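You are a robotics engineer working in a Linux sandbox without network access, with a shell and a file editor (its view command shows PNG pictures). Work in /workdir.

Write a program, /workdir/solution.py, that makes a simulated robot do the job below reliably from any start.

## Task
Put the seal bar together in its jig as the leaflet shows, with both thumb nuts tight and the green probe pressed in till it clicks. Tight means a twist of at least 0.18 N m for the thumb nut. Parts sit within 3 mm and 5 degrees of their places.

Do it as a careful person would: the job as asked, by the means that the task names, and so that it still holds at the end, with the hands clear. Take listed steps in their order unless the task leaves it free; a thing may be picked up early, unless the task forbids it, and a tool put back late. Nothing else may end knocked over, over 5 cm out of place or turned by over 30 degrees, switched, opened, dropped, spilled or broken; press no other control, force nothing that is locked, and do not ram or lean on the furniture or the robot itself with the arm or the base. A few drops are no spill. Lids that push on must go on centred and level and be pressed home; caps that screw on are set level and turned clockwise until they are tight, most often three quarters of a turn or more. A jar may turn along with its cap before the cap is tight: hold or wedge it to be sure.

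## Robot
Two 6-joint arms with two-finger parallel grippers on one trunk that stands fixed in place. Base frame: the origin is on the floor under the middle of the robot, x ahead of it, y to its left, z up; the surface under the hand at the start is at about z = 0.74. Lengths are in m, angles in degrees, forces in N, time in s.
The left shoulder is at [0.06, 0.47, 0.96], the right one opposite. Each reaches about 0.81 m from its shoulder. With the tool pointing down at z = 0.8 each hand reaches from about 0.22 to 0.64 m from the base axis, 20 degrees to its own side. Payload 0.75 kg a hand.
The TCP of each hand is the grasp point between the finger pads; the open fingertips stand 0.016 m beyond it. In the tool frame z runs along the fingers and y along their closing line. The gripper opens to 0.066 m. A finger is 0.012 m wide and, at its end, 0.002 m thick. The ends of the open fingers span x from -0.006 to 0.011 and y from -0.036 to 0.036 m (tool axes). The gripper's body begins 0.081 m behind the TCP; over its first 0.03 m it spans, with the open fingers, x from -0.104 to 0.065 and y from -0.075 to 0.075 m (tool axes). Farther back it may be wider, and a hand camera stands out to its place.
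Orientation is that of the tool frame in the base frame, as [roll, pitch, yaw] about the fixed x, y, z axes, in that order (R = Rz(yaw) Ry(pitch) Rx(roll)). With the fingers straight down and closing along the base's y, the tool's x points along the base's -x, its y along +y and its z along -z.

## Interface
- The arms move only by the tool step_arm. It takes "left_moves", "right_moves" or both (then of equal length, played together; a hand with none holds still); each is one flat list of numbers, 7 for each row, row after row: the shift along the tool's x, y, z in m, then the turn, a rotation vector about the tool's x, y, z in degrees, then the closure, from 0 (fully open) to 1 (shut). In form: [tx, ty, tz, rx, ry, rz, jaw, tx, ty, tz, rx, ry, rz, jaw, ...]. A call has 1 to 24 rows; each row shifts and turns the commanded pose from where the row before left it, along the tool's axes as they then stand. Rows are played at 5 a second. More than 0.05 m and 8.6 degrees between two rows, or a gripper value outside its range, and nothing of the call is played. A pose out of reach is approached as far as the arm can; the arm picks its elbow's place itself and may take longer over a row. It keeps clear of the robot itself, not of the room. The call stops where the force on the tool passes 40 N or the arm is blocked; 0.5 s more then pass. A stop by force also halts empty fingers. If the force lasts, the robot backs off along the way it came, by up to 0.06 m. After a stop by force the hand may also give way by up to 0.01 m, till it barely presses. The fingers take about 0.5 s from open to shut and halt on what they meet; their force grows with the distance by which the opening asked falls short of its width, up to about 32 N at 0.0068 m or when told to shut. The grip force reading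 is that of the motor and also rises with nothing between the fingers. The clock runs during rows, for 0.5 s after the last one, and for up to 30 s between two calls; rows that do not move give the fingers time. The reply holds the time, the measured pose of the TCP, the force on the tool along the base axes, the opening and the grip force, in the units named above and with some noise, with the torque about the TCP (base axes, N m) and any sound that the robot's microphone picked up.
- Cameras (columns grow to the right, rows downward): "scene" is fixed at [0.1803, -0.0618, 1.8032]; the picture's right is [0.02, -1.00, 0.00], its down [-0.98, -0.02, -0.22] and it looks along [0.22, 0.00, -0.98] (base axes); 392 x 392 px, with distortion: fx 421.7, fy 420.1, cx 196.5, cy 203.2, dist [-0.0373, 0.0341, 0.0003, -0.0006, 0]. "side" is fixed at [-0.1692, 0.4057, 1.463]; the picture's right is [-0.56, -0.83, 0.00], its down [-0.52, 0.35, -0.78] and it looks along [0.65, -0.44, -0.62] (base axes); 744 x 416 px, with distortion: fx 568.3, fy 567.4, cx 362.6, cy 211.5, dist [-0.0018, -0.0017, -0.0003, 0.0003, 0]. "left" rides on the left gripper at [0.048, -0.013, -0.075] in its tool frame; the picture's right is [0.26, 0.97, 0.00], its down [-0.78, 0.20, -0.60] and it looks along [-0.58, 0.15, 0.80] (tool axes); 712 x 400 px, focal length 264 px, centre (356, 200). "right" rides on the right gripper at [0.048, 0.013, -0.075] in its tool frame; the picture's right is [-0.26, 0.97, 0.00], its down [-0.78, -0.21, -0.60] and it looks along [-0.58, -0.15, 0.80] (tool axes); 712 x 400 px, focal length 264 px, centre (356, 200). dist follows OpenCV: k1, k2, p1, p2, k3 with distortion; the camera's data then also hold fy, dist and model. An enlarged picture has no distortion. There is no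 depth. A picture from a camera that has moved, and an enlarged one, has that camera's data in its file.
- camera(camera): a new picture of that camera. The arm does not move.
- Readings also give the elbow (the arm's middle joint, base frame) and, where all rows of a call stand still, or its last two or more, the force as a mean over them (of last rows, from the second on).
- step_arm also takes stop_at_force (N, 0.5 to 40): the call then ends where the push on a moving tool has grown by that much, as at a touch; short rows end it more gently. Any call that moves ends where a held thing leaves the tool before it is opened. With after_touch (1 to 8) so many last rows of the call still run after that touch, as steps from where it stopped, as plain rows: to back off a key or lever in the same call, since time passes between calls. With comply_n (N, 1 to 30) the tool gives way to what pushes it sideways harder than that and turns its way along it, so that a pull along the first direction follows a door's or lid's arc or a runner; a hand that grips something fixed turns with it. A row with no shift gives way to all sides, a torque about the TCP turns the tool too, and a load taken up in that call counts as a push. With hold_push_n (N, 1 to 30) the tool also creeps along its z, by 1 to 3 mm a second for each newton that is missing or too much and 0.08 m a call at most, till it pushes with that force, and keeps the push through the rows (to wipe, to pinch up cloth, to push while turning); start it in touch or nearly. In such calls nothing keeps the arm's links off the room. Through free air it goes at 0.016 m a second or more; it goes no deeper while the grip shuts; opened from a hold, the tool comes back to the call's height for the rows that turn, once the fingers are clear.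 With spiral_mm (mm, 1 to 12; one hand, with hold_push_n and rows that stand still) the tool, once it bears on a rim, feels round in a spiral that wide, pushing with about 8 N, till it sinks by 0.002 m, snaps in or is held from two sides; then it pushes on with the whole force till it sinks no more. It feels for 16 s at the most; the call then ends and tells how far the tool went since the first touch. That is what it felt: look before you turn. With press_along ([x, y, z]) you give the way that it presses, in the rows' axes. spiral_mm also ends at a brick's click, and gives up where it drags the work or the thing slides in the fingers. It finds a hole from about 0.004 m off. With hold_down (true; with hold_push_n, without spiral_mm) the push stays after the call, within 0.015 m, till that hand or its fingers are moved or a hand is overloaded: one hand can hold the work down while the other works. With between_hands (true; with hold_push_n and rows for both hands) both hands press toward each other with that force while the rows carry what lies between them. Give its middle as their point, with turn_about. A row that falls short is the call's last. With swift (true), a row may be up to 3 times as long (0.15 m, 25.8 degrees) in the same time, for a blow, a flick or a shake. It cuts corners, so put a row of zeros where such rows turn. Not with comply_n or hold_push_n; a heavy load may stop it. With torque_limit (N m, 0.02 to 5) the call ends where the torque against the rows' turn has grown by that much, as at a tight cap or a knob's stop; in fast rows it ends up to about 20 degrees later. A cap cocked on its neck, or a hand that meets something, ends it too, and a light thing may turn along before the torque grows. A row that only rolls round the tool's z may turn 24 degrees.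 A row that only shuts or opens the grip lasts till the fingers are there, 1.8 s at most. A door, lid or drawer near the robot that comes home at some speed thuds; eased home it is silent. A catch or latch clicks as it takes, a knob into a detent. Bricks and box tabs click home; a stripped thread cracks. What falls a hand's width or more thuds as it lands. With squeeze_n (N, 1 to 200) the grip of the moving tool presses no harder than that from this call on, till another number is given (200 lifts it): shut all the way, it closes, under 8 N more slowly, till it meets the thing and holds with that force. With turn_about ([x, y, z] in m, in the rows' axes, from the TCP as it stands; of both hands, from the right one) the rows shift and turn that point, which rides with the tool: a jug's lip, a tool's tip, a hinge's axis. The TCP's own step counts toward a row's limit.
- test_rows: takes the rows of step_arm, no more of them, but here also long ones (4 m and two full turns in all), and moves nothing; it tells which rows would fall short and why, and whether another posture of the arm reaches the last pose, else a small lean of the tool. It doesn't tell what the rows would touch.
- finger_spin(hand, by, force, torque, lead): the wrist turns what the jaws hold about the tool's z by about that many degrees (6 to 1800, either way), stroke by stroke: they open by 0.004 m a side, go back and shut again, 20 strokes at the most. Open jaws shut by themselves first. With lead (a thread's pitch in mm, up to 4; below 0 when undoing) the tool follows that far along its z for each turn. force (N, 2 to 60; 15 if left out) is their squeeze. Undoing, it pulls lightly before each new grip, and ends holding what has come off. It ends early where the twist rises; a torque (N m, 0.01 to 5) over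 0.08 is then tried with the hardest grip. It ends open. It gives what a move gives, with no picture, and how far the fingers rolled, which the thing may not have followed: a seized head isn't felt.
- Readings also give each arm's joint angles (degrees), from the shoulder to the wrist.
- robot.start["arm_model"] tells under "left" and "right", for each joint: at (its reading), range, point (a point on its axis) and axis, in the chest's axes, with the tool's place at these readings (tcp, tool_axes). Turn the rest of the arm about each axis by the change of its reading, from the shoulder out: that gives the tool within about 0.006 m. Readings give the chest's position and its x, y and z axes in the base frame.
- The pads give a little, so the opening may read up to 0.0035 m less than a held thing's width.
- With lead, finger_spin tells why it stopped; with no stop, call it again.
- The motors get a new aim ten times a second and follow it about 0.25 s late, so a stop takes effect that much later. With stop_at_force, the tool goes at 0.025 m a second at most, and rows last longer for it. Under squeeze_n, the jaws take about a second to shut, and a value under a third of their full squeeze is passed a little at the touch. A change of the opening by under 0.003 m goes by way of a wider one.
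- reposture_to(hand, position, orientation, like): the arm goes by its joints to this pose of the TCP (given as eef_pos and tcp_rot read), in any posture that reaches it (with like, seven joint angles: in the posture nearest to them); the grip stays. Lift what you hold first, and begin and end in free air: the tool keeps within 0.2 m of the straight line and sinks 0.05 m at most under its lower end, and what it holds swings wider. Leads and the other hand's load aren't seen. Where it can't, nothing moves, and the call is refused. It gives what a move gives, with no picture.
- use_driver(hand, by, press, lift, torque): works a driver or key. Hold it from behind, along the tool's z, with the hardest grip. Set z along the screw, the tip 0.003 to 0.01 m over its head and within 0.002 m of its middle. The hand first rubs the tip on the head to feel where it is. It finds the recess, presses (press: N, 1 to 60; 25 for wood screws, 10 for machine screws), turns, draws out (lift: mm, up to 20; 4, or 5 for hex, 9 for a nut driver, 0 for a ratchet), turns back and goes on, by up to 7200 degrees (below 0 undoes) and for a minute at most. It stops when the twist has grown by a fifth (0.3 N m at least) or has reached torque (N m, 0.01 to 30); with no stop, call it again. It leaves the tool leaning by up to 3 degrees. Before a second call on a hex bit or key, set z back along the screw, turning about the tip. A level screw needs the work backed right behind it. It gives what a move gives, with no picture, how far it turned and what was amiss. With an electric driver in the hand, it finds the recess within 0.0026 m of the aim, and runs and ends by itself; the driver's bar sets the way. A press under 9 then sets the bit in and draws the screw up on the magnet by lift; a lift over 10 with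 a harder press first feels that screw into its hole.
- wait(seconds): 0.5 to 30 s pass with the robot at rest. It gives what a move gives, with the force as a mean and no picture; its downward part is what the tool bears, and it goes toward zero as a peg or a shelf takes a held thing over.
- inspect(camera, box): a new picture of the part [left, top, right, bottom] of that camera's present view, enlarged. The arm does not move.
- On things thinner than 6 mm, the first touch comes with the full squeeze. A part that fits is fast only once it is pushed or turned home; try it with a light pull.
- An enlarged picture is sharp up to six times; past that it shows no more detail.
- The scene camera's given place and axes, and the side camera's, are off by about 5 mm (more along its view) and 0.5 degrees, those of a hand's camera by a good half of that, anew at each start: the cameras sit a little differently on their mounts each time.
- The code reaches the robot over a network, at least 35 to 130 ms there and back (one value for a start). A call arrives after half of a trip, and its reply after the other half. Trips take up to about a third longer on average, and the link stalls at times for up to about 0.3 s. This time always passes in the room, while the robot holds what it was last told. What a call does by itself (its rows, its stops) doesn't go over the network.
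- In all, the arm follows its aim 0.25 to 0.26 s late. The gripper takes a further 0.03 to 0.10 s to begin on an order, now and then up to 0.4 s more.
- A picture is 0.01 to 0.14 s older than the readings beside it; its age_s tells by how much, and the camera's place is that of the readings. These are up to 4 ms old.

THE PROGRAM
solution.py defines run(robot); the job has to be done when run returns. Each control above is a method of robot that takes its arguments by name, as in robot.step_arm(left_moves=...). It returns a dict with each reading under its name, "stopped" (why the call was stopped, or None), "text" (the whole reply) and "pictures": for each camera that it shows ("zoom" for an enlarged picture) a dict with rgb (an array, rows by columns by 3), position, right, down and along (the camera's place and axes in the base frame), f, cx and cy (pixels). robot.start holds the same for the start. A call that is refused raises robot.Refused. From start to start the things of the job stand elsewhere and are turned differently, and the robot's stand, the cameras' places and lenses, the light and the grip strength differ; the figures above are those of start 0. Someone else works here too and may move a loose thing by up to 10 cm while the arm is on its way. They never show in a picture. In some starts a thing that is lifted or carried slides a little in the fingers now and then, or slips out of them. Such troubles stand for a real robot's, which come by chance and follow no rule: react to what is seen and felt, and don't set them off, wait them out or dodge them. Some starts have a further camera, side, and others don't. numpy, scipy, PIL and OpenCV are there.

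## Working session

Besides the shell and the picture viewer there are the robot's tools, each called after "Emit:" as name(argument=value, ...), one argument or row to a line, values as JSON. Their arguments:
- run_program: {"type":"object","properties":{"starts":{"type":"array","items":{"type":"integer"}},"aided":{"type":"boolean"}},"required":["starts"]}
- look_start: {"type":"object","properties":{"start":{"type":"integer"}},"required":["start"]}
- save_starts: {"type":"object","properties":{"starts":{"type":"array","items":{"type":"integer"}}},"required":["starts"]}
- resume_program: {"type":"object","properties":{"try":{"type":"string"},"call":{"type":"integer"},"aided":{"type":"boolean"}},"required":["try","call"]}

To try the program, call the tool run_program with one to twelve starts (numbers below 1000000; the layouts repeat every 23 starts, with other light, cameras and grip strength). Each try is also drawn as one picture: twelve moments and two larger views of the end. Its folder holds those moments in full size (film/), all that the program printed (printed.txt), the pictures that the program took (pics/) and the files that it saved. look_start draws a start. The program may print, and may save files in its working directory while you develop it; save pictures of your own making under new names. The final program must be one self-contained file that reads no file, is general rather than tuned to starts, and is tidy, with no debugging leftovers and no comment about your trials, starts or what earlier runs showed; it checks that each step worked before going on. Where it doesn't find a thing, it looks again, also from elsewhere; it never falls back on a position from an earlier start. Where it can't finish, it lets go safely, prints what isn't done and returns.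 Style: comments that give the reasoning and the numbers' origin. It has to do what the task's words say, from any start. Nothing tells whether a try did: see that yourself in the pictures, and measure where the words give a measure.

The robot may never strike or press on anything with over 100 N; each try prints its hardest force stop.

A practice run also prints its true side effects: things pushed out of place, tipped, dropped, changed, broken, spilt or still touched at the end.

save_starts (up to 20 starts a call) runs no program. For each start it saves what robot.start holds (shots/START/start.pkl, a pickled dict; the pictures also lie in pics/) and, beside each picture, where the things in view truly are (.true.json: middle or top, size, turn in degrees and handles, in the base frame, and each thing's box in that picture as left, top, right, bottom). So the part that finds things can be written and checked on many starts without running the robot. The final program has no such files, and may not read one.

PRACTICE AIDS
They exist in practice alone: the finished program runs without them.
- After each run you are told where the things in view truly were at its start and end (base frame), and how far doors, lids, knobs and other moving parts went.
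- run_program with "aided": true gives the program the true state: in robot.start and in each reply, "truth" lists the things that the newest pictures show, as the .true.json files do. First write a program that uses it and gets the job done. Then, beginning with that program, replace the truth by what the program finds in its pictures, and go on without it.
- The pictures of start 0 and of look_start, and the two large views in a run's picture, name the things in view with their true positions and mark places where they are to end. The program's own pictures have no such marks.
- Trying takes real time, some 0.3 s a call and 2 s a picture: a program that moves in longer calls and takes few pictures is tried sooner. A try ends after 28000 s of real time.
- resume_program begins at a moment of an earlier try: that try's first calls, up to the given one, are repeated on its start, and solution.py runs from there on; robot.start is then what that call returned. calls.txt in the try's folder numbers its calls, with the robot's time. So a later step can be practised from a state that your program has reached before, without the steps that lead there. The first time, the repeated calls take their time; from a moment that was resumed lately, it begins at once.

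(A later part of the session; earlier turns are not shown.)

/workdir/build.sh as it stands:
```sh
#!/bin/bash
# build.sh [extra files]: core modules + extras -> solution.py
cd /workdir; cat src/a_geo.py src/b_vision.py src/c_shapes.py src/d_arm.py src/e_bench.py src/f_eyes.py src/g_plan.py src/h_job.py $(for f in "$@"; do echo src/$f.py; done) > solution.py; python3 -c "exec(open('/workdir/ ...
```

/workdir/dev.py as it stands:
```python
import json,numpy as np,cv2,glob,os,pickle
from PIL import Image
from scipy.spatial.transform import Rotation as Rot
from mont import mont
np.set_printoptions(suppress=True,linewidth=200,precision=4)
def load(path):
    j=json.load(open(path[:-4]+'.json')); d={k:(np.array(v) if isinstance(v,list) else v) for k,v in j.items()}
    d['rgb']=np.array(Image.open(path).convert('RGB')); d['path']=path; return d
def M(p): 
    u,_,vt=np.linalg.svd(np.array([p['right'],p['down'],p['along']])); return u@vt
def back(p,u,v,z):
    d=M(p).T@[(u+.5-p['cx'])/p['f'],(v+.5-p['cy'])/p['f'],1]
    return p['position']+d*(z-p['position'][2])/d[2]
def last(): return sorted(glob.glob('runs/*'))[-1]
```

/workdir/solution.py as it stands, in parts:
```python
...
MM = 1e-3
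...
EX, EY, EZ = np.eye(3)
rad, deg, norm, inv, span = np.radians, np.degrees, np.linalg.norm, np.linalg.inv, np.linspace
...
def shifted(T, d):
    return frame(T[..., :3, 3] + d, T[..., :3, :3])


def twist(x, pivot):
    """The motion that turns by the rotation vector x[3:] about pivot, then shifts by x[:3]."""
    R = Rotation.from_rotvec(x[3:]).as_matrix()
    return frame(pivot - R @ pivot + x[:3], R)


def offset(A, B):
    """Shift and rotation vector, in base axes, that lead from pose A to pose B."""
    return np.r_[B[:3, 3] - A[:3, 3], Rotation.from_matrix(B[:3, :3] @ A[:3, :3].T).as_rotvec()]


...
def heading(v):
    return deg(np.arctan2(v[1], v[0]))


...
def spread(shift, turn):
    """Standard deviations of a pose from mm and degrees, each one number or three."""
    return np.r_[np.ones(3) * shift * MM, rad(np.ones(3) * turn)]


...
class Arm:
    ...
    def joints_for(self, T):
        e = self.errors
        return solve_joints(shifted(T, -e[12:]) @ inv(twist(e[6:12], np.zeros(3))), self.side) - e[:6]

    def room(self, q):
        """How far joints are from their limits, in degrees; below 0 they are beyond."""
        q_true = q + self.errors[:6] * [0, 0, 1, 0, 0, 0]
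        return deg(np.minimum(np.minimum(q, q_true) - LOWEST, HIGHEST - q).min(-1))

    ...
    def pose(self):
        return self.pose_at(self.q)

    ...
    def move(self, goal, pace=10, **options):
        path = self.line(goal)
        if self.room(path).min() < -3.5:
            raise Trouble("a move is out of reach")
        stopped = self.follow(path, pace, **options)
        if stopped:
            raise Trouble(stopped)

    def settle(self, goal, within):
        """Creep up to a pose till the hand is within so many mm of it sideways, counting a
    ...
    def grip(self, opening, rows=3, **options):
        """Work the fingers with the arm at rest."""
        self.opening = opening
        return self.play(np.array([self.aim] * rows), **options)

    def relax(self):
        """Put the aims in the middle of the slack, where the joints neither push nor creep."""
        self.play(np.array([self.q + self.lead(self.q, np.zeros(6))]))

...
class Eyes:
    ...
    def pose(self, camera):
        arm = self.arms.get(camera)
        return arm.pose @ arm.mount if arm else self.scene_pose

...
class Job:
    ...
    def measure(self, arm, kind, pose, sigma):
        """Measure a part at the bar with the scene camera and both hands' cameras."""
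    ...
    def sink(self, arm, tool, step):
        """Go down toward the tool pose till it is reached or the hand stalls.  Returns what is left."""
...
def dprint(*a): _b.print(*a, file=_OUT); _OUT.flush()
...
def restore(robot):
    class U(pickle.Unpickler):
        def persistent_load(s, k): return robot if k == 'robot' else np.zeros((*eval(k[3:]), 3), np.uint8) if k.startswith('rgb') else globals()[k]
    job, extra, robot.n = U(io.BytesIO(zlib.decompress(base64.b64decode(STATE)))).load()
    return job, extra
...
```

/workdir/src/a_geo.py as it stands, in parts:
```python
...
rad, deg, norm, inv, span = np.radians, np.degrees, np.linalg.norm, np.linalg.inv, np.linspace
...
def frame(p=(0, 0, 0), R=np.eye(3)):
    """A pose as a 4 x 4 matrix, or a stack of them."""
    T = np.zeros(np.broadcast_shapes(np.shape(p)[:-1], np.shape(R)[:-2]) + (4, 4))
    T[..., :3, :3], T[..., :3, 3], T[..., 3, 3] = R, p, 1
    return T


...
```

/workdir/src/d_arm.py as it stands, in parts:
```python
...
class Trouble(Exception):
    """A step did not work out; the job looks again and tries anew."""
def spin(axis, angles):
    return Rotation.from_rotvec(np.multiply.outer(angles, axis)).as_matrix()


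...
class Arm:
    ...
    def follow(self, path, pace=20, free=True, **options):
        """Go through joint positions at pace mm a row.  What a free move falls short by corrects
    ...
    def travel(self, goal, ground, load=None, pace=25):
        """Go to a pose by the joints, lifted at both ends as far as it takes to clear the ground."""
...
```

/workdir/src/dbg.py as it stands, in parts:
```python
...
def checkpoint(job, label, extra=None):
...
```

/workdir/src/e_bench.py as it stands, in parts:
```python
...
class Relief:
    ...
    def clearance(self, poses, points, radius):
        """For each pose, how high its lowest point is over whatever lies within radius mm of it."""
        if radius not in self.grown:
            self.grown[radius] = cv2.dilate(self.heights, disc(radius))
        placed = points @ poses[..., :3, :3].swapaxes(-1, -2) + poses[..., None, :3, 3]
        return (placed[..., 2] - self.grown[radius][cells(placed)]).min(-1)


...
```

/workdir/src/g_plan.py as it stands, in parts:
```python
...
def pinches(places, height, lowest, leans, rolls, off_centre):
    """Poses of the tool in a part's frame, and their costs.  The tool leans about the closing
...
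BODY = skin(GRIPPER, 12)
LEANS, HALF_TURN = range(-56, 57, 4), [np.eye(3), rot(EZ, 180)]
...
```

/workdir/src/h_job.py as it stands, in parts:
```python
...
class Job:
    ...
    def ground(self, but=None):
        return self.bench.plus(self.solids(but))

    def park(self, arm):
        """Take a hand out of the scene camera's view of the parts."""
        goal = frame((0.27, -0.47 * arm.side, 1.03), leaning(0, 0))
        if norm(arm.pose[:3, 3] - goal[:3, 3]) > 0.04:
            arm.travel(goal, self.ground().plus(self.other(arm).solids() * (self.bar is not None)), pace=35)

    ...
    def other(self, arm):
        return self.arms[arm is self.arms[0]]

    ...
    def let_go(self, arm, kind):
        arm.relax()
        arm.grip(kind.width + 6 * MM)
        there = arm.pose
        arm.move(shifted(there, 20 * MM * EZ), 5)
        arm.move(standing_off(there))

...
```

```bash
cd /workdir && cat lib.py show.py && ls runs/016_start1 | head -30 && tail -40 runs/016_start1/dbg.txt && tail -5 runs/016_start1/calls.txt | cut -c1-300; ls v | head -50
```

```text
from dev import *
for f in ('a_geo','b_vision','c_shapes','d_arm','e_bench','f_eyes','g_plan','h_job'):
    if os.path.exists(f'/workdir/src/{f}.py'): exec(open(f'/workdir/src/{f}.py').read())
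def campose(p): return frame(p['position'],M(p).T)
def overlay(shot,items,solids=(),im=None,col=(255,0,0)):
    im=shot.rgb.astype(np.uint8).copy() if im is None else im
    for shape,T in items:
        e=shape.outline(apply(inv(T),shot.pose[:3,3])); P=apply(T,e[:,:3]); P=P[shot.sees(P,list(solids)+shape.solids_at(T))]
        for u in shot.pixels(P)[0]: cv2.circle(im,tuple(np.round(u*16).astype(int)),13,col,-1,cv2.LINE_AA,4)
    return im
def wire(shot,solids,im=None,col=(0,255,0)):
    im=shot.rgb.astype(np.uint8).copy() if im is None else im
    for s in solids:
        uv,z=shot.pixels(s.corners)
        if (z>.005).all(): cv2.polylines(im,[cv2.convexHull(np.clip(uv,-5000,5000).round().astype(np.int32))],True,col,1,cv2.LINE_AA)
    return im
def mount(s):
    R=np.array([[-.2542*s,.9672,0],[-.7766,-.2032*s,-.5963],[-.5764,-.1527*s,.8028]]);u,_,vt=np.linalg.svd(R)
    return frame([.0489-.0035,.0121*s,-.0744],(u@vt).T)
def shape_of(n):
    v=globals()[n]; return getattr(v,'shape',v)
class Run:
    def __init__(s,d):
        d='runs/'+d
        s.d=d; s.log,s.calls=pickle.load(open(d+'/log.pkl','rb')); s.files=sorted(glob.glob(d+'/pics/*_zoom.png'),key=lambda f:int(os.path.basename(f).split('_')[0]))[-len(s.log):]
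    def shot(s,i,pose=None):
        l=s.log[i]; x=Shot(load(s.files[i]),l['pose'] if pose is None else pose,l['tint']); x.screens=[Solid(*c) for c in l['screens']]; return x
    def show(s,i,screens=False):
        l=s.log[i]; x=s.shot(i); im=x.rgb.astype(np.uint8).copy()
        for f in l['fits']:
            x.pose=f['pose']
            if f['name']!='?': im=overlay(x,[(shape_of(f['name']),f['T'])],[Solid(*c) for c in f['solids']],im)
        if screens: im=wire(x,[c.at(x.pose) for c in x.screens],im)
        cv2.putText(im,str(i),(3,14),0,.5,(255,255,0)); return im
from lib import *
import sys
r=Run(sys.argv[1]); mont([r.show(int(i),len(sys.argv[2])>1) for i in sys.argv[4:]],'v/a.png',int(sys.argv[2][0]),float(sys.argv[3]))
calls.txt
cp_clamp_over_229.bin
cp_heater_over_103.bin
cp_heater_over_162.bin
cp_nut_over_363.bin
cp_plate_over_295.bin
cp_todo3_322.bin
cp_todo4_253.bin
cp_todo5_185.bin
cp_todo6_123.bin
cp_todo7_62.bin
dbg.txt
film
film.png
log.pkl
pics
printed.txt
solution.py
   lower [ 0.3  0.9 18.4 -0.  -0.3  0.2] [12.8, 6.7, -5.0]
   lower [ 0.1  0.7 14.1  0.2 -0.5  0.2] [-8.7, -4.0, 1.2]
   lower [ 0.3  0.8 14.1  0.2 -0.5  0.2] [-1.8, -0.4, 1.2]
   lower [-0.9 -0.4  9.  -0.3  0.3 -0.1] [-13.7, -7.2, 1.2]
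   lower [ 0.1  0.5  5.3 -0.   0.  -0.1] [-13.9, -7.7, 1.5]
   lower [ 0.2  0.6  4.6  0.3 -0.  -0. ] [-4.5, -2.5, 3.4]
   lower [-0.4  0.1  1.2  0.2  0.   0.2] [-3.9, -2.5, 2.4]
   lower [0.  0.6 1.  0.  0.1 0.3] [1.1, -0.4, 4.1]
   lower [-0.1  0.6  1.   0.  -0.1  0. ] [11.3, 5.6, -4.0]
   lower [-0.1  0.7  1.1 -0.  -0.1 -0. ] [-14.4, -7.6, 2.9]
   fit BAR [('left', 121)] 293 0.53 moved [ 0.2  0.9 -0.2] [ 0.1  0.7 -0.3] sd [0.2 0.3 0.2 0.1 0.1 0.1]
   fit BAR [('right', 123)] 222 0.66 moved [ 0.3  0.2 -0.3] [0.  0.6 0.1] sd [0.1 0.1 0.2 0.1 0.1 0.1]
   fit PLATE [('left', 121), ('scene', 122), ('right', 123)] 385 0.76 moved [ 0.3 -0.1 -0.2] [-0.2 -0.8 -0. ] sd [0.  0.  0.  0.1 0.1 0. ]
   before release [  0.2   0.5   0.8  -1.4   0.3 179. ]
   fit BAR [('left', 124)] 332 0.56 moved [ 0.2  0.7 -0.1] [ 0.1  0.6 -0.2] sd [0.2 0.3 0.2 0.1 0.1 0.1]
   fit BAR [('right', 126)] 361 0.72 moved [-0.3 -0.1  0. ] [0.3 0.6 0. ] sd [0.1 0.1 0.1 0.1 0.1 0. ]
   fit PLATE [('left', 124), ('scene', 125), ('right', 126)] 505 0.76 moved [ 0.4  0.7 -0.5] [-0.3 -0.8 -0.1] sd [0.  0.  0.  0.  0.1 0. ]
## plate seated [ 0.4  0.7 -0.5 -0.3 -0.8 -0.1] 0.76
CHECKPOINT todo3 322 clock 463.2
   fit RACK [('scene', 127), ('scene', 128), ('scene', 129), ('scene', 130)] 155 0.82 moved [ 0.  -1.8 -0. ] [-0.  -0.   0.4] sd [0.1 0.1 0.1 0.1 0.1 0.1]
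   fit NUT [('scene', 131)] 78 0.7 moved [-0.2 -0.4 -0. ] [ 0. -0.  0.] sd [0.1 0.1 0.1 0.1 0.1 3. ]
   fit NUT [('scene', 132)] 74 0.68 moved [-0.2 -1.7 -0. ] [ 0. -0.  0.] sd [0.1 0.1 0.1 0.1 0.1 3. ]
   fit PROBE [('scene', 133)] 136 0.65 moved [ 0.3 -1.3 -0. ] [0.  0.  1.4] sd [0.1 0.1 0.1 0.1 0.1 0.1]
   fit NUT [('left', 134)] 90 0.87 moved [-0.7  2.7 -3.8] [0.1 0.  0. ] sd [0.1 0.2 0.3 0.5 0.4 3. ]
   fit NUT [('left', 135)] 86 0.77 moved [-0.1 -0.5 -0.4] [-0.   0.4  0.1] sd [0.2 0.2 0.3 0.5 0.5 3. ]
MOVE nut left 30 direct [ -57.   64.   53.  -20.   25. -152.] [-0.0019  0.0051  0.0201  1.    ]
   at pick [-1.7 -2.2  0.9 -0.2  0.5 -0.1]
   gap 0.0265 held [-9.3741  0.3562 20.2278]
   fit NUT [('left', 136)] 58 0.89 moved [-0.2 -0.2 -1.5] [-0.1 -1.6 -0.3] sd [0.2 0.2 0.3 1.2 0.7 1.3]
   place mark [18.6673] raised 0.0
   fit BAR [('right', 137), ('right', 138)] 552 0.56 moved [ 1.2 -0.  -0.5] [ 0.1  0.3 -0.2] sd [0.2 0.1 0.2 0.1 0.1 0. ]
   fit BAR [('left', 140)] 136 0.7 moved [-0.5  0.1 -0.2] [-0.2  0.6 -0.1] sd [0.1 0.2 0.1 0.1 0.1 0. ]
   fit NUT [('right', 138), ('scene', 139), ('left', 140)] 104 0.51 moved [ 0.7 -0.1  0.7] [-0.1  0.1  0. ] sd [0.1 0.2 0.1 0.5 0.5 1.5]
   part vs goal [-0.3 -0.  22.6  0.1  0.4  0. ]
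   fit BAR [('right', 141), ('right', 142)] 525 0.54 moved [ 1.5  1.2 -1.3] [ 0.3 -0.1 -0.1] sd [0.2 0.1 0.2 0.1 0.1 0. ]
   fit BAR [('left', 144)] 146 0.74 moved [ 0.1 -0.4 -0.2] [-0.3  0.4  0. ] sd [0.1 0.2 0.1 0.1 0.1 0. ]
   fit NUT [('right', 142), ('scene', 143), ('left', 144)] 106 0.54 moved [-0.1 -0.3  0.6] [-0.4 -0.7  0. ] sd [0.1 0.2 0.1 0.5 0.5 1.5]
   part vs goal [-0.3 -1.  17.  -0.9 -0.6 -0. ]
CHECKPOINT nut_over 363 clock 527.8
## trouble not yet
359 527.8 s step_arm
360 527.9 s inspect
361 528.0 s inspect
362 529.1 s inspect
363 529.2 s inspect
a.png
a0.png
a11.png
a16.png
arm.pkl
b.png
d_clamp.png
d_heater.png
d_nut.png
d_plate.png
d_probe.png
lay0.pkl
lay1.pkl
lay10.pkl
lay11.pkl
lay12.pkl
lay13.pkl
lay14.pkl
lay15.pkl
lay16.pkl
lay17.pkl
lay18.pkl
lay19.pkl
lay2.pkl
lay3.pkl
lay4.pkl
lay5.pkl
lay6.pkl
lay7.pkl
lay8.pkl
lay9.pkl
leaf.png
plan.txt
poses.pkl
scenes0.png
scenes1.png
side.png
```

View /workdir/start0/pics/000_side.png

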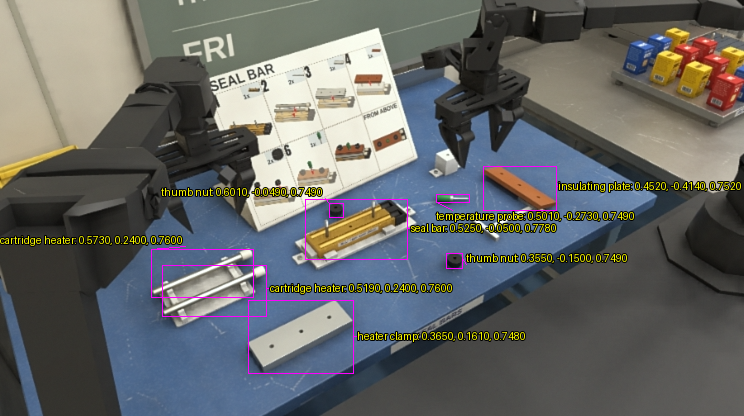

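View /workdir/v/leaf.png

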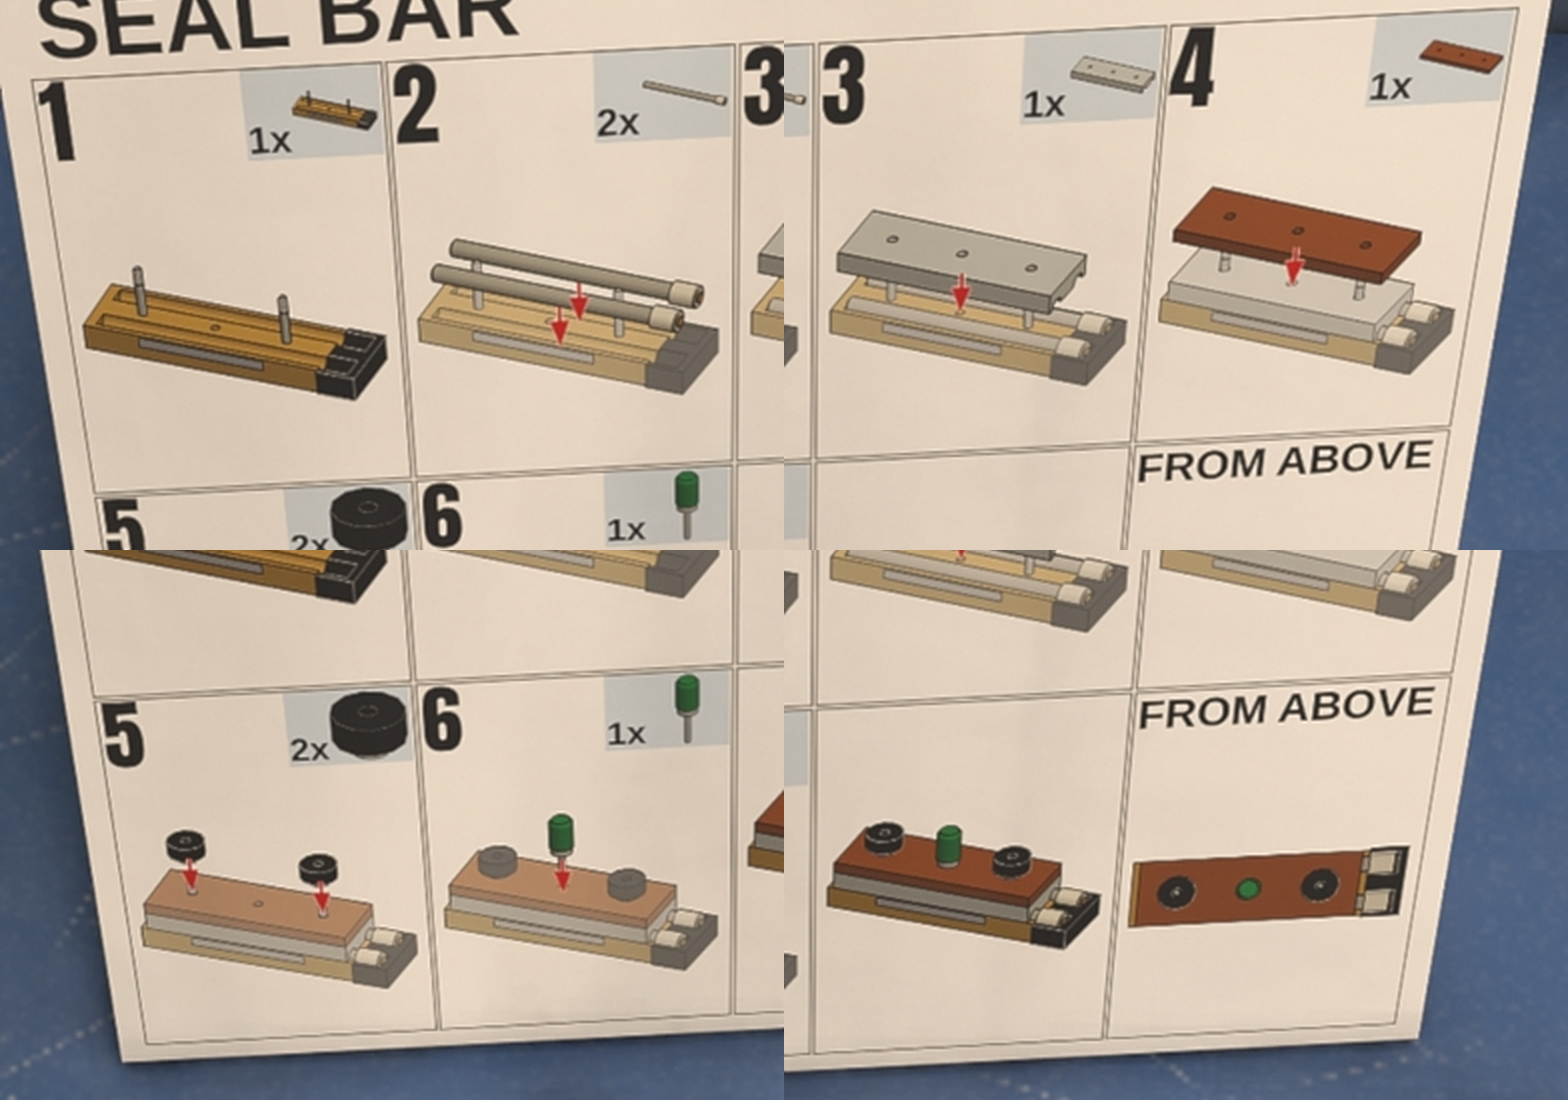

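```bash
cd /workdir && python3 show.py 016_start1 2 0.8 135 136 141 142 143 144
```

```text
(no output)
```

View /workdir/v/a.png

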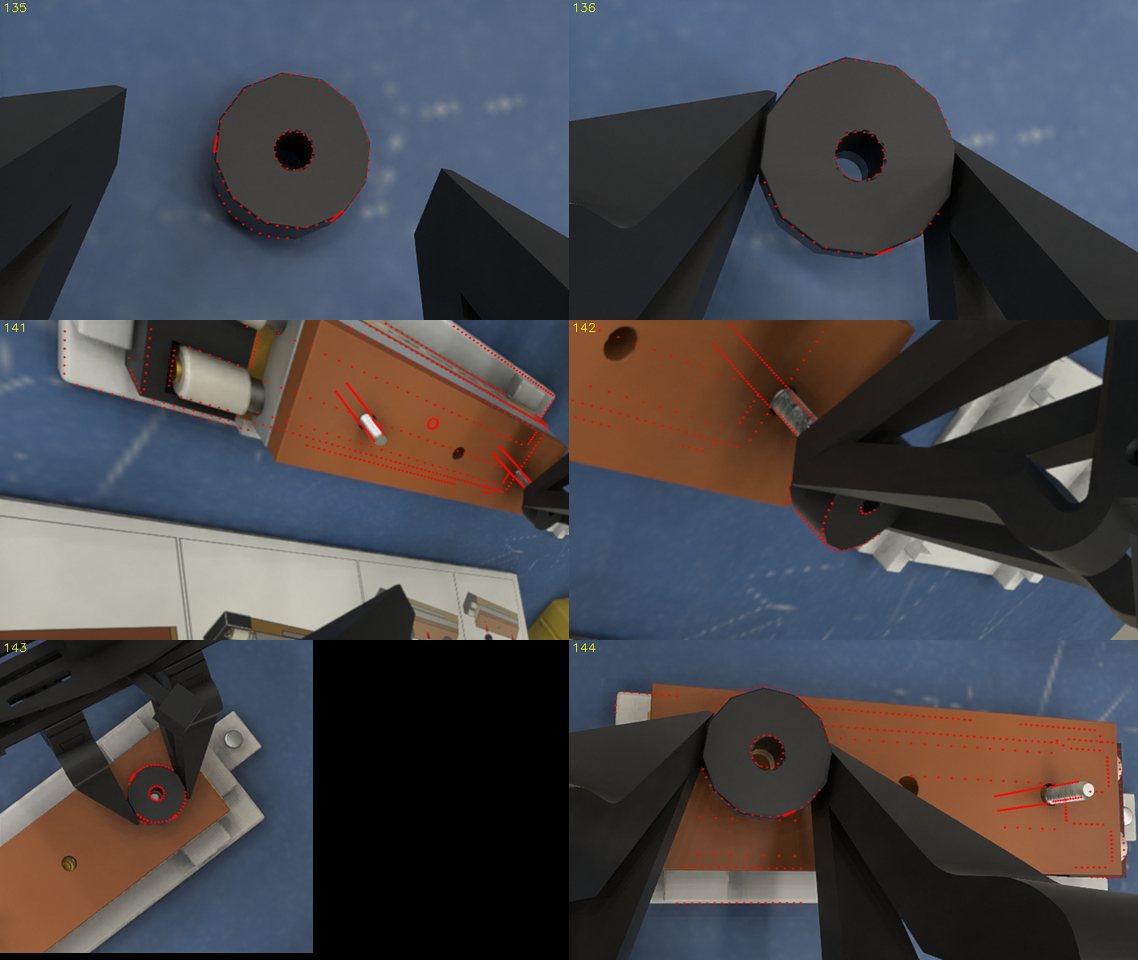

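```bash
cd /workdir && ls -la runs/016_start1/*.bin && cat > res.sh <<'EOF'
#!/bin/bash
# res.sh CHECKPOINT.bin experiment : build a solution.py that resumes from a checkpoint
cd /workdir; echo "STATE='$(base64 -w0 $1)'" > src/state.py; ./build.sh state $2 dbg
EOF
chmod +x res.sh && cat > src/x7.py <<'EOF'

def tell(job, arm, label, stud):
    r = arm.reply
    R = arm.pose[:3, :3]
    dprint(label, 'tcp-stud', ((arm.pose[:3, 3] - stud) * 1e3).round(1), 'hd', round(heading(R[:, 1]), 1), 'F', r[arm.name + '_contact_force'], 'M', r[arm.name + '_moment'],
           'Mz_tool', round(float(R[:, 2] @ r[arm.name + '_moment']), 2), 'gap', arm.gap, r[arm.name + '_finger_force'])
def truth(robot, what='nut'):
    r = robot.camera(camera='scene')
    for t in r['truth']:
        if what in str(t): dprint('   TRUTH', t)

def run(robot):
    job, x = restore(robot)
    arm = job.eyes.arms[x['arm']]; tool, held = x['tool'], x['held']
    kind, seat = job.to_do[0]
    target = job.bar @ seat; stud = target[:3, 3]
    dprint('q', deg(arm.q), 'tool', tool)
    truth(robot)
    arm.settle(shifted(tool, (x['height'] + 2.5 * MM) * EZ), 0.5)
    left = job.sink(arm, tool, 2)
    tell(job, arm, 'sunk', stud)
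    fit = job.measure(arm, kind, arm.pose @ held, spread(1.5, 1.5))
    dprint('   nut', (offset(target, fit.pose) * [1e3, 1e3, 1e3, 57, 57, 57]).round(1))
    truth(robot)
    now = shifted(tool, (left - 1.5 * MM) * EZ)
    for a in range(-10, -41, -10):
        T = twist(np.r_[0, 0, 0, 0, 0, rad(a)], stud) @ now
        dprint('room', arm.room(arm.joints_for(T)))
        if arm.room(arm.joints_for(T)) < -2: break
        arm.move(T, 5, free=False)
        tell(job, arm, 'turn %d' % a, stud)
    truth(robot)
    arm.relax()
    arm.grip(kind.width + 8 * MM)
    tell(job, arm, 'open', stud)
    fit = job.measure(arm, kind, arm.pose @ held, spread(1.5, 1.5))
    dprint('   nut', (offset(target, fit.pose) * [1e3, 1e3, 1e3, 57, 57, 57]).round(1))
    truth(robot)
EOF
./res.sh runs/016_start1/cp_nut_over_363.bin x7 && ls -la solution.py
```

```text
-rw-r--r-- 1 agent agent 61311 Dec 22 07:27 runs/016_start1/cp_clamp_over_229.bin
-rw-r--r-- 1 agent agent 37917 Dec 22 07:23 runs/016_start1/cp_heater_over_103.bin
-rw-r--r-- 1 agent agent 57610 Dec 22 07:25 runs/016_start1/cp_heater_over_162.bin
-rw-r--r-- 1 agent agent 74288 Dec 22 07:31 runs/016_start1/cp_nut_over_363.bin
-rw-r--r-- 1 agent agent 66763 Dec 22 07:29 runs/016_start1/cp_plate_over_295.bin
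-rw-r--r-- 1 agent agent 72094 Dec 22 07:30 runs/016_start1/cp_todo3_322.bin
-rw-r--r-- 1 agent agent 66132 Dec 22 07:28 runs/016_start1/cp_todo4_253.bin
-rw-r--r-- 1 agent agent 60160 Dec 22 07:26 runs/016_start1/cp_todo5_185.bin
-rw-r--r-- 1 agent agent 56242 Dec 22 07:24 runs/016_start1/cp_todo6_123.bin
-rw-r--r-- 1 agent agent 35940 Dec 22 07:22 runs/016_start1/cp_todo7_62.bin
-rw-r--r-- 1 agent agent 176122 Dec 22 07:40 solution.py
```

Emit:
resume_program(
  try="016_start1",
  call=363,
  aided=true,
)

```text
start 1: the program ran to its end; ended at 554 s after 29 calls; force stops 0; side effects: none; picture: runs/017_start1/film.png
truly, at the start (base frame, m): cartridge heater middle [0.569, 0.29, 0.76], turned -90.0 degrees; cartridge heater middle [0.623, 0.29, 0.76], turned -90.0 degrees; heater clamp middle [0.443, 0.107, 0.748], turned 111.0 degrees; insulating plate middle [0.441, -0.333, 0.754], turned -106.0 degrees; thumb nut middle [0.411, -0.133, 0.749], turned -170.0 degrees; thumb nut middle [0.563, -0.249, 0.749], turned -174.0 degrees; temperature probe middle [0.492, -0.113, 0.749], turned -143.0 degrees; seal bar middle [0.575, 0.0, 0.778], turned -90.0 degrees
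truly, at the end (base frame, m): cartridge heater middle [0.591, -0.001, 0.768], turned -90.0 degrees; cartridge heater middle [0.559, -0.002, 0.768], turned -90.0 degrees; heater clamp middle [0.576, 0.014, 0.776], turned 90.0 degrees; insulating plate middle [0.576, 0.014, 0.789], turned -90.0 degrees; thumb nut middle [0.576, 0.066, 0.809], turned -134.0 degrees; thumb nut middle [0.563, -0.249, 0.749], turned -174.0 degrees; temperature probe middle [0.492, -0.113, 0.749], turned -143.0 degrees; seal bar middle [0.575, 0.0, 0.778], turned -90.0 degrees; leaflet middle [0.783, 0.015, 0.873], turned -96.0 degrees
```

```bash
cd /workdir && cat runs/017_start1/dbg.txt | cut -c1-260
```

```text
q [-44.931   49.4848  67.19    41.6457  35.1945 116.1731] tool [[ 0.7441 -0.1685  0.6464  0.5767]
 [-0.133  -0.9857 -0.1038  0.0633]
 [ 0.6547 -0.0087 -0.7559  0.8133]
 [ 0.      0.      0.      1.    ]]
   TRUTH {'name': 'thumb nut', 'centre': [0.575, 0.065, 0.82], 'size': [0.028, 0.028, 0.019], 'yaw': -114.0, 'tilt': 3, 'foot_top_z': [0.81, 0.831]}
   TRUTH {'name': 'thumb nut', 'centre': [0.563, -0.249, 0.749], 'size': [0.028, 0.028, 0.019], 'yaw': -174.0, 'tilt': 0, 'foot_top_z': [0.74, 0.759]}
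   lower [-0.6  0.3 12.  -0.2  0.6  0.6] [-7.9, 7.6, 1.8]
   lower [-0.1 -0.7  9.5 -0.1 -0.1  0.1] [0.3, -1.8, 3.3]
   lower [-0.8 -0.   6.5 -0.   0.3  0.2] [-2.5, 1.8, 3.5]
   lower [-0.6 -0.   6.4 -0.1  0.2  0.1] [-4.6, 3.6, 7.2]
   lower [-0.4 -0.2  6.3 -0.1  0.   0.2] [-5.1, 2.3, 7.0]
   lower [-0.  -0.3  6.3 -0.1 -0.1  0.1] [-6.6, 3.9, 9.6]
sunk tcp-stud [-5.7  0.4 25.7] hd -99.6 F [-6.6, 3.9, 9.6] M [-0.15, 0.28, 0.17] Mz_tool -0.25 gap 0.0263 33.5
   fit BAR [('right', 0), ('right', 1)] 513 0.55 moved [ 1.6  1.1 -1.6] [ 0.3 -0.2 -0.1] sd [0.2 0.1 0.1 0.1 0.1 0. ]
   fit BAR [('left', 3)] 152 0.76 moved [ 0.5 -0.3 -0.2] [-0.2  0.6  0.1] sd [0.1 0.1 0.1 0.1 0.1 0. ]
   fit NUT [('right', 1), ('scene', 2), ('left', 3)] 100 0.52 moved [ 0.2 -0.1 -0.4] [-1.  -0.8 -0. ] sd [0.1 0.1 0.1 0.4 0.5 1.5]
   nut [ 0.1 -0.4  5.9 -1.4 -0.2 59.8]
   TRUTH {'name': 'thumb nut', 'centre': [0.576, 0.066, 0.809], 'size': [0.028, 0.028, 0.019], 'yaw': -114.0, 'tilt': 0, 'foot_top_z': [0.8, 0.819]}
   TRUTH {'name': 'thumb nut', 'centre': [0.563, -0.249, 0.749], 'size': [0.028, 0.028, 0.019], 'yaw': -174.0, 'tilt': 0, 'foot_top_z': [0.74, 0.759]}
room 10.760739130646746
turn -10 tcp-stud [-5.6  1.5 25.8] hd -109.6 F [2.9, -4.7, -2.1] M [-0.01, 0.06, 0.14] Mz_tool -0.12 gap 0.0263 32.8
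room 4.029410686045472
turn -20 tcp-stud [-5.2  2.3 25.9] hd -119.5 F [5.4, -7.1, -2.3] M [0.07, 0.09, 0.1] Mz_tool -0.06 gap 0.0263 33.2
room -4.711582367601369
   TRUTH {'name': 'thumb nut', 'centre': [0.576, 0.066, 0.809], 'size': [0.028, 0.028, 0.019], 'yaw': -134.0, 'tilt': 0, 'foot_top_z': [0.8, 0.819]}
   TRUTH {'name': 'thumb nut', 'centre': [0.563, -0.249, 0.749], 'size': [0.028, 0.028, 0.019], 'yaw': -174.0, 'tilt': 0, 'foot_top_z': [0.74, 0.759]}
open tcp-stud [-5.2  3.2 25.5] hd -119.5 F [-1.8, 2.0, -1.7] M [-0.06, 0.0, -0.05] Mz_tool 0.0 gap 0.0354 0.1
   fit BAR [('right', 4), ('right', 5)] 451 0.5 moved [-0.2 -0.6  0.3] [-0.2  0.8 -0.1] sd [0.2 0.1 0.1 0.  0.1 0. ]
   fit BAR [('left', 7)] 200 0.84 moved [ 0.2 -0.2 -0.2] [-0.2  0.7  0. ] sd [0.1 0.1 0.1 0.1 0.1 0. ]
   fit NUT [('right', 5), ('scene', 6), ('left', 7)] 168 0.63 moved [-0.1 -0.9 -0.4] [-0.  -0.1 -0. ] sd [0.1 0.1 0.1 0.3 0.4 1.5]
   nut [-0.3 -0.1  5.7  0.1 -0.2 40. ]
   TRUTH {'name': 'thumb nut', 'centre': [0.576, 0.066, 0.809], 'size': [0.028, 0.028, 0.019], 'yaw': -134.0, 'tilt': 0, 'foot_top_z': [0.8, 0.819]}
   TRUTH {'name': 'thumb nut', 'centre': [0.563, -0.249, 0.749], 'size': [0.028, 0.028, 0.019], 'yaw': -174.0, 'tilt': 0, 'foot_top_z': [0.74, 0.759]}
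```

```bash
cd /workdir
cat >> src/g_plan.py <<'EOF'


def plan_stroke(arms, seat, ground):
    """The arm and the tool's poses for the longest clockwise stroke round a nut on this seat.
    Few studs can be reached from straight above, so the leaning hand swings round the stud."""
    turns, strokes = frame(seat[:3, 3], spin(EZ, rad(np.arange(360, -360, -4)))), []
    for arm, grip, cost in ((arm, *pair) for arm in arms for pair in zip(*pinches((0,), 15, 6, LEANS, (0,), 0))):
        tools = turns @ grip
        fit = np.minimum(*(arm.room(arm.joints_for(shifted(tools, up * EZ))) for up in (0, 0.02))) > 2
        fit[fit] = ground.clearance(tools[fit], BODY, 12) > 8 * MM
        ends = np.flatnonzero(np.diff(np.r_[0, fit, 0])).reshape(-1, 2)
        strokes += [(min(last - first, 46) - cost, arm, tools[first:last][:46]) for first, last in ends if last - first > 6]
    if not strokes:
        raise Trouble("no hand can turn it")
    return max(strokes, key=lambda stroke: stroke[0])[1:]
EOF
cat > src/x7.py <<'EOF'

def tell(job, arm, label, stud):
    r = arm.reply
    R = arm.pose[:3, :3]
    dprint(label, 'tcp-stud', ((arm.pose[:3, 3] - stud) * 1e3).round(1), 'hd', round(heading(R[:, 1]), 1), 'F', r[arm.name + '_contact_force'], 'M', r[arm.name + '_moment'],
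           'Mz_tool', round(float(R[:, 2] @ r[arm.name + '_moment']), 2), 'gap', arm.gap, r[arm.name + '_finger_force'], 'lag', deg(arm.aim - arm.q).round(1))
def truth(robot, near):
    r = robot.camera(camera='scene')
    for t in r['truth']:
        if 'centre' in t and norm(np.array(t['centre'][:2]) - near[:2]) < 0.01: dprint('   TRUTH', t['name'], t['centre'], t['yaw'], t['tilt'])

def run(robot):
    job, x = restore(robot)
    arm = job.eyes.arms[x['arm']]; tool, held = x['tool'], x['held']
    kind, seat = job.to_do[0]
    target = job.bar @ seat; stud = target[:3, 3]
    arm.settle(shifted(tool, (x['height'] + 2.5 * MM) * EZ), 0.5)
    left = job.sink(arm, tool, 2)
    job.let_go(arm, kind)
    job.park(job.other(arm))
    arm, tools = plan_stroke([arm], target, job.ground())
    dprint('stroke', len(tools), deg(arm.joints_for(tools[[0, -1]])).round(), tools[0])
    arm.opening = 0.04
    arm.travel(shifted(tools[0], 25 * MM * EZ), job.ground())
    arm.move(tools[0], 5)
    path = arm.joints_for(tools)
    for n in range(40):
        arm.grip(0, 3)
        tell(job, arm, 'shut %d' % n, stud)
        stopped = arm.follow(path[2::2], 25, free=False, torque_limit=0.3)
        tell(job, arm, '   end ' + str(stopped), stud)
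        truth(robot, stud)
        if stopped:
            break
        arm.grip(0.04, 2)
        arm.follow(path[::-2], 25)
    checkpoint(job, 'tight', dict(arm=arm.name, tools=tools))
    k = int(norm(path - arm.q, axis=1).argmin())
    for q in path[k:k + 12]:
        arm.follow([q], 25, free=False)
        tell(job, arm, '   more', stud)
        truth(robot, stud)
    arm.relax()
    arm.grip(0.04, 2)
    arm.move(shifted(arm.pose, 25 * MM * EZ))
    truth(robot, stud)
EOF
./res.sh runs/016_start1/cp_nut_over_363.bin x7
```

```text
(no output)
```

Emit:
resume_program(
  try="016_start1",
  call=363,
  aided=true,
)

```text
start 1: the program ran to its end; ended at 1005 s after 176 calls; force stops 0; side effects: none; picture: runs/018_start1/film.png
truly, at the start (base frame, m): cartridge heater middle [0.569, 0.29, 0.76], turned -90.0 degrees; cartridge heater middle [0.623, 0.29, 0.76], turned -90.0 degrees; heater clamp middle [0.443, 0.107, 0.748], turned 111.0 degrees; insulating plate middle [0.441, -0.333, 0.754], turned -106.0 degrees; thumb nut middle [0.411, -0.133, 0.749], turned -170.0 degrees; thumb nut middle [0.563, -0.249, 0.749], turned -174.0 degrees; temperature probe middle [0.492, -0.113, 0.749], turned -143.0 degrees; seal bar middle [0.575, 0.0, 0.778], turned -90.0 degrees
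truly, at the end (base frame, m): cartridge heater middle [0.591, -0.001, 0.768], turned -91.0 degrees; cartridge heater middle [0.559, -0.001, 0.768], turned -91.0 degrees; heater clamp middle [0.575, 0.015, 0.776], turned 89.0 degrees; insulating plate middle [0.576, 0.015, 0.789], turned -90.0 degrees; thumb nut middle [0.575, 0.066, 0.803], turned 92.0 degrees; thumb nut middle [0.563, -0.249, 0.749], turned -174.0 degrees; temperature probe middle [0.492, -0.113, 0.749], turned -143.0 degrees; seal bar middle [0.575, 0.0, 0.778], turned -90.0 degrees; leaflet middle [0.783, 0.015, 0.873], turned -96.0 degrees
```

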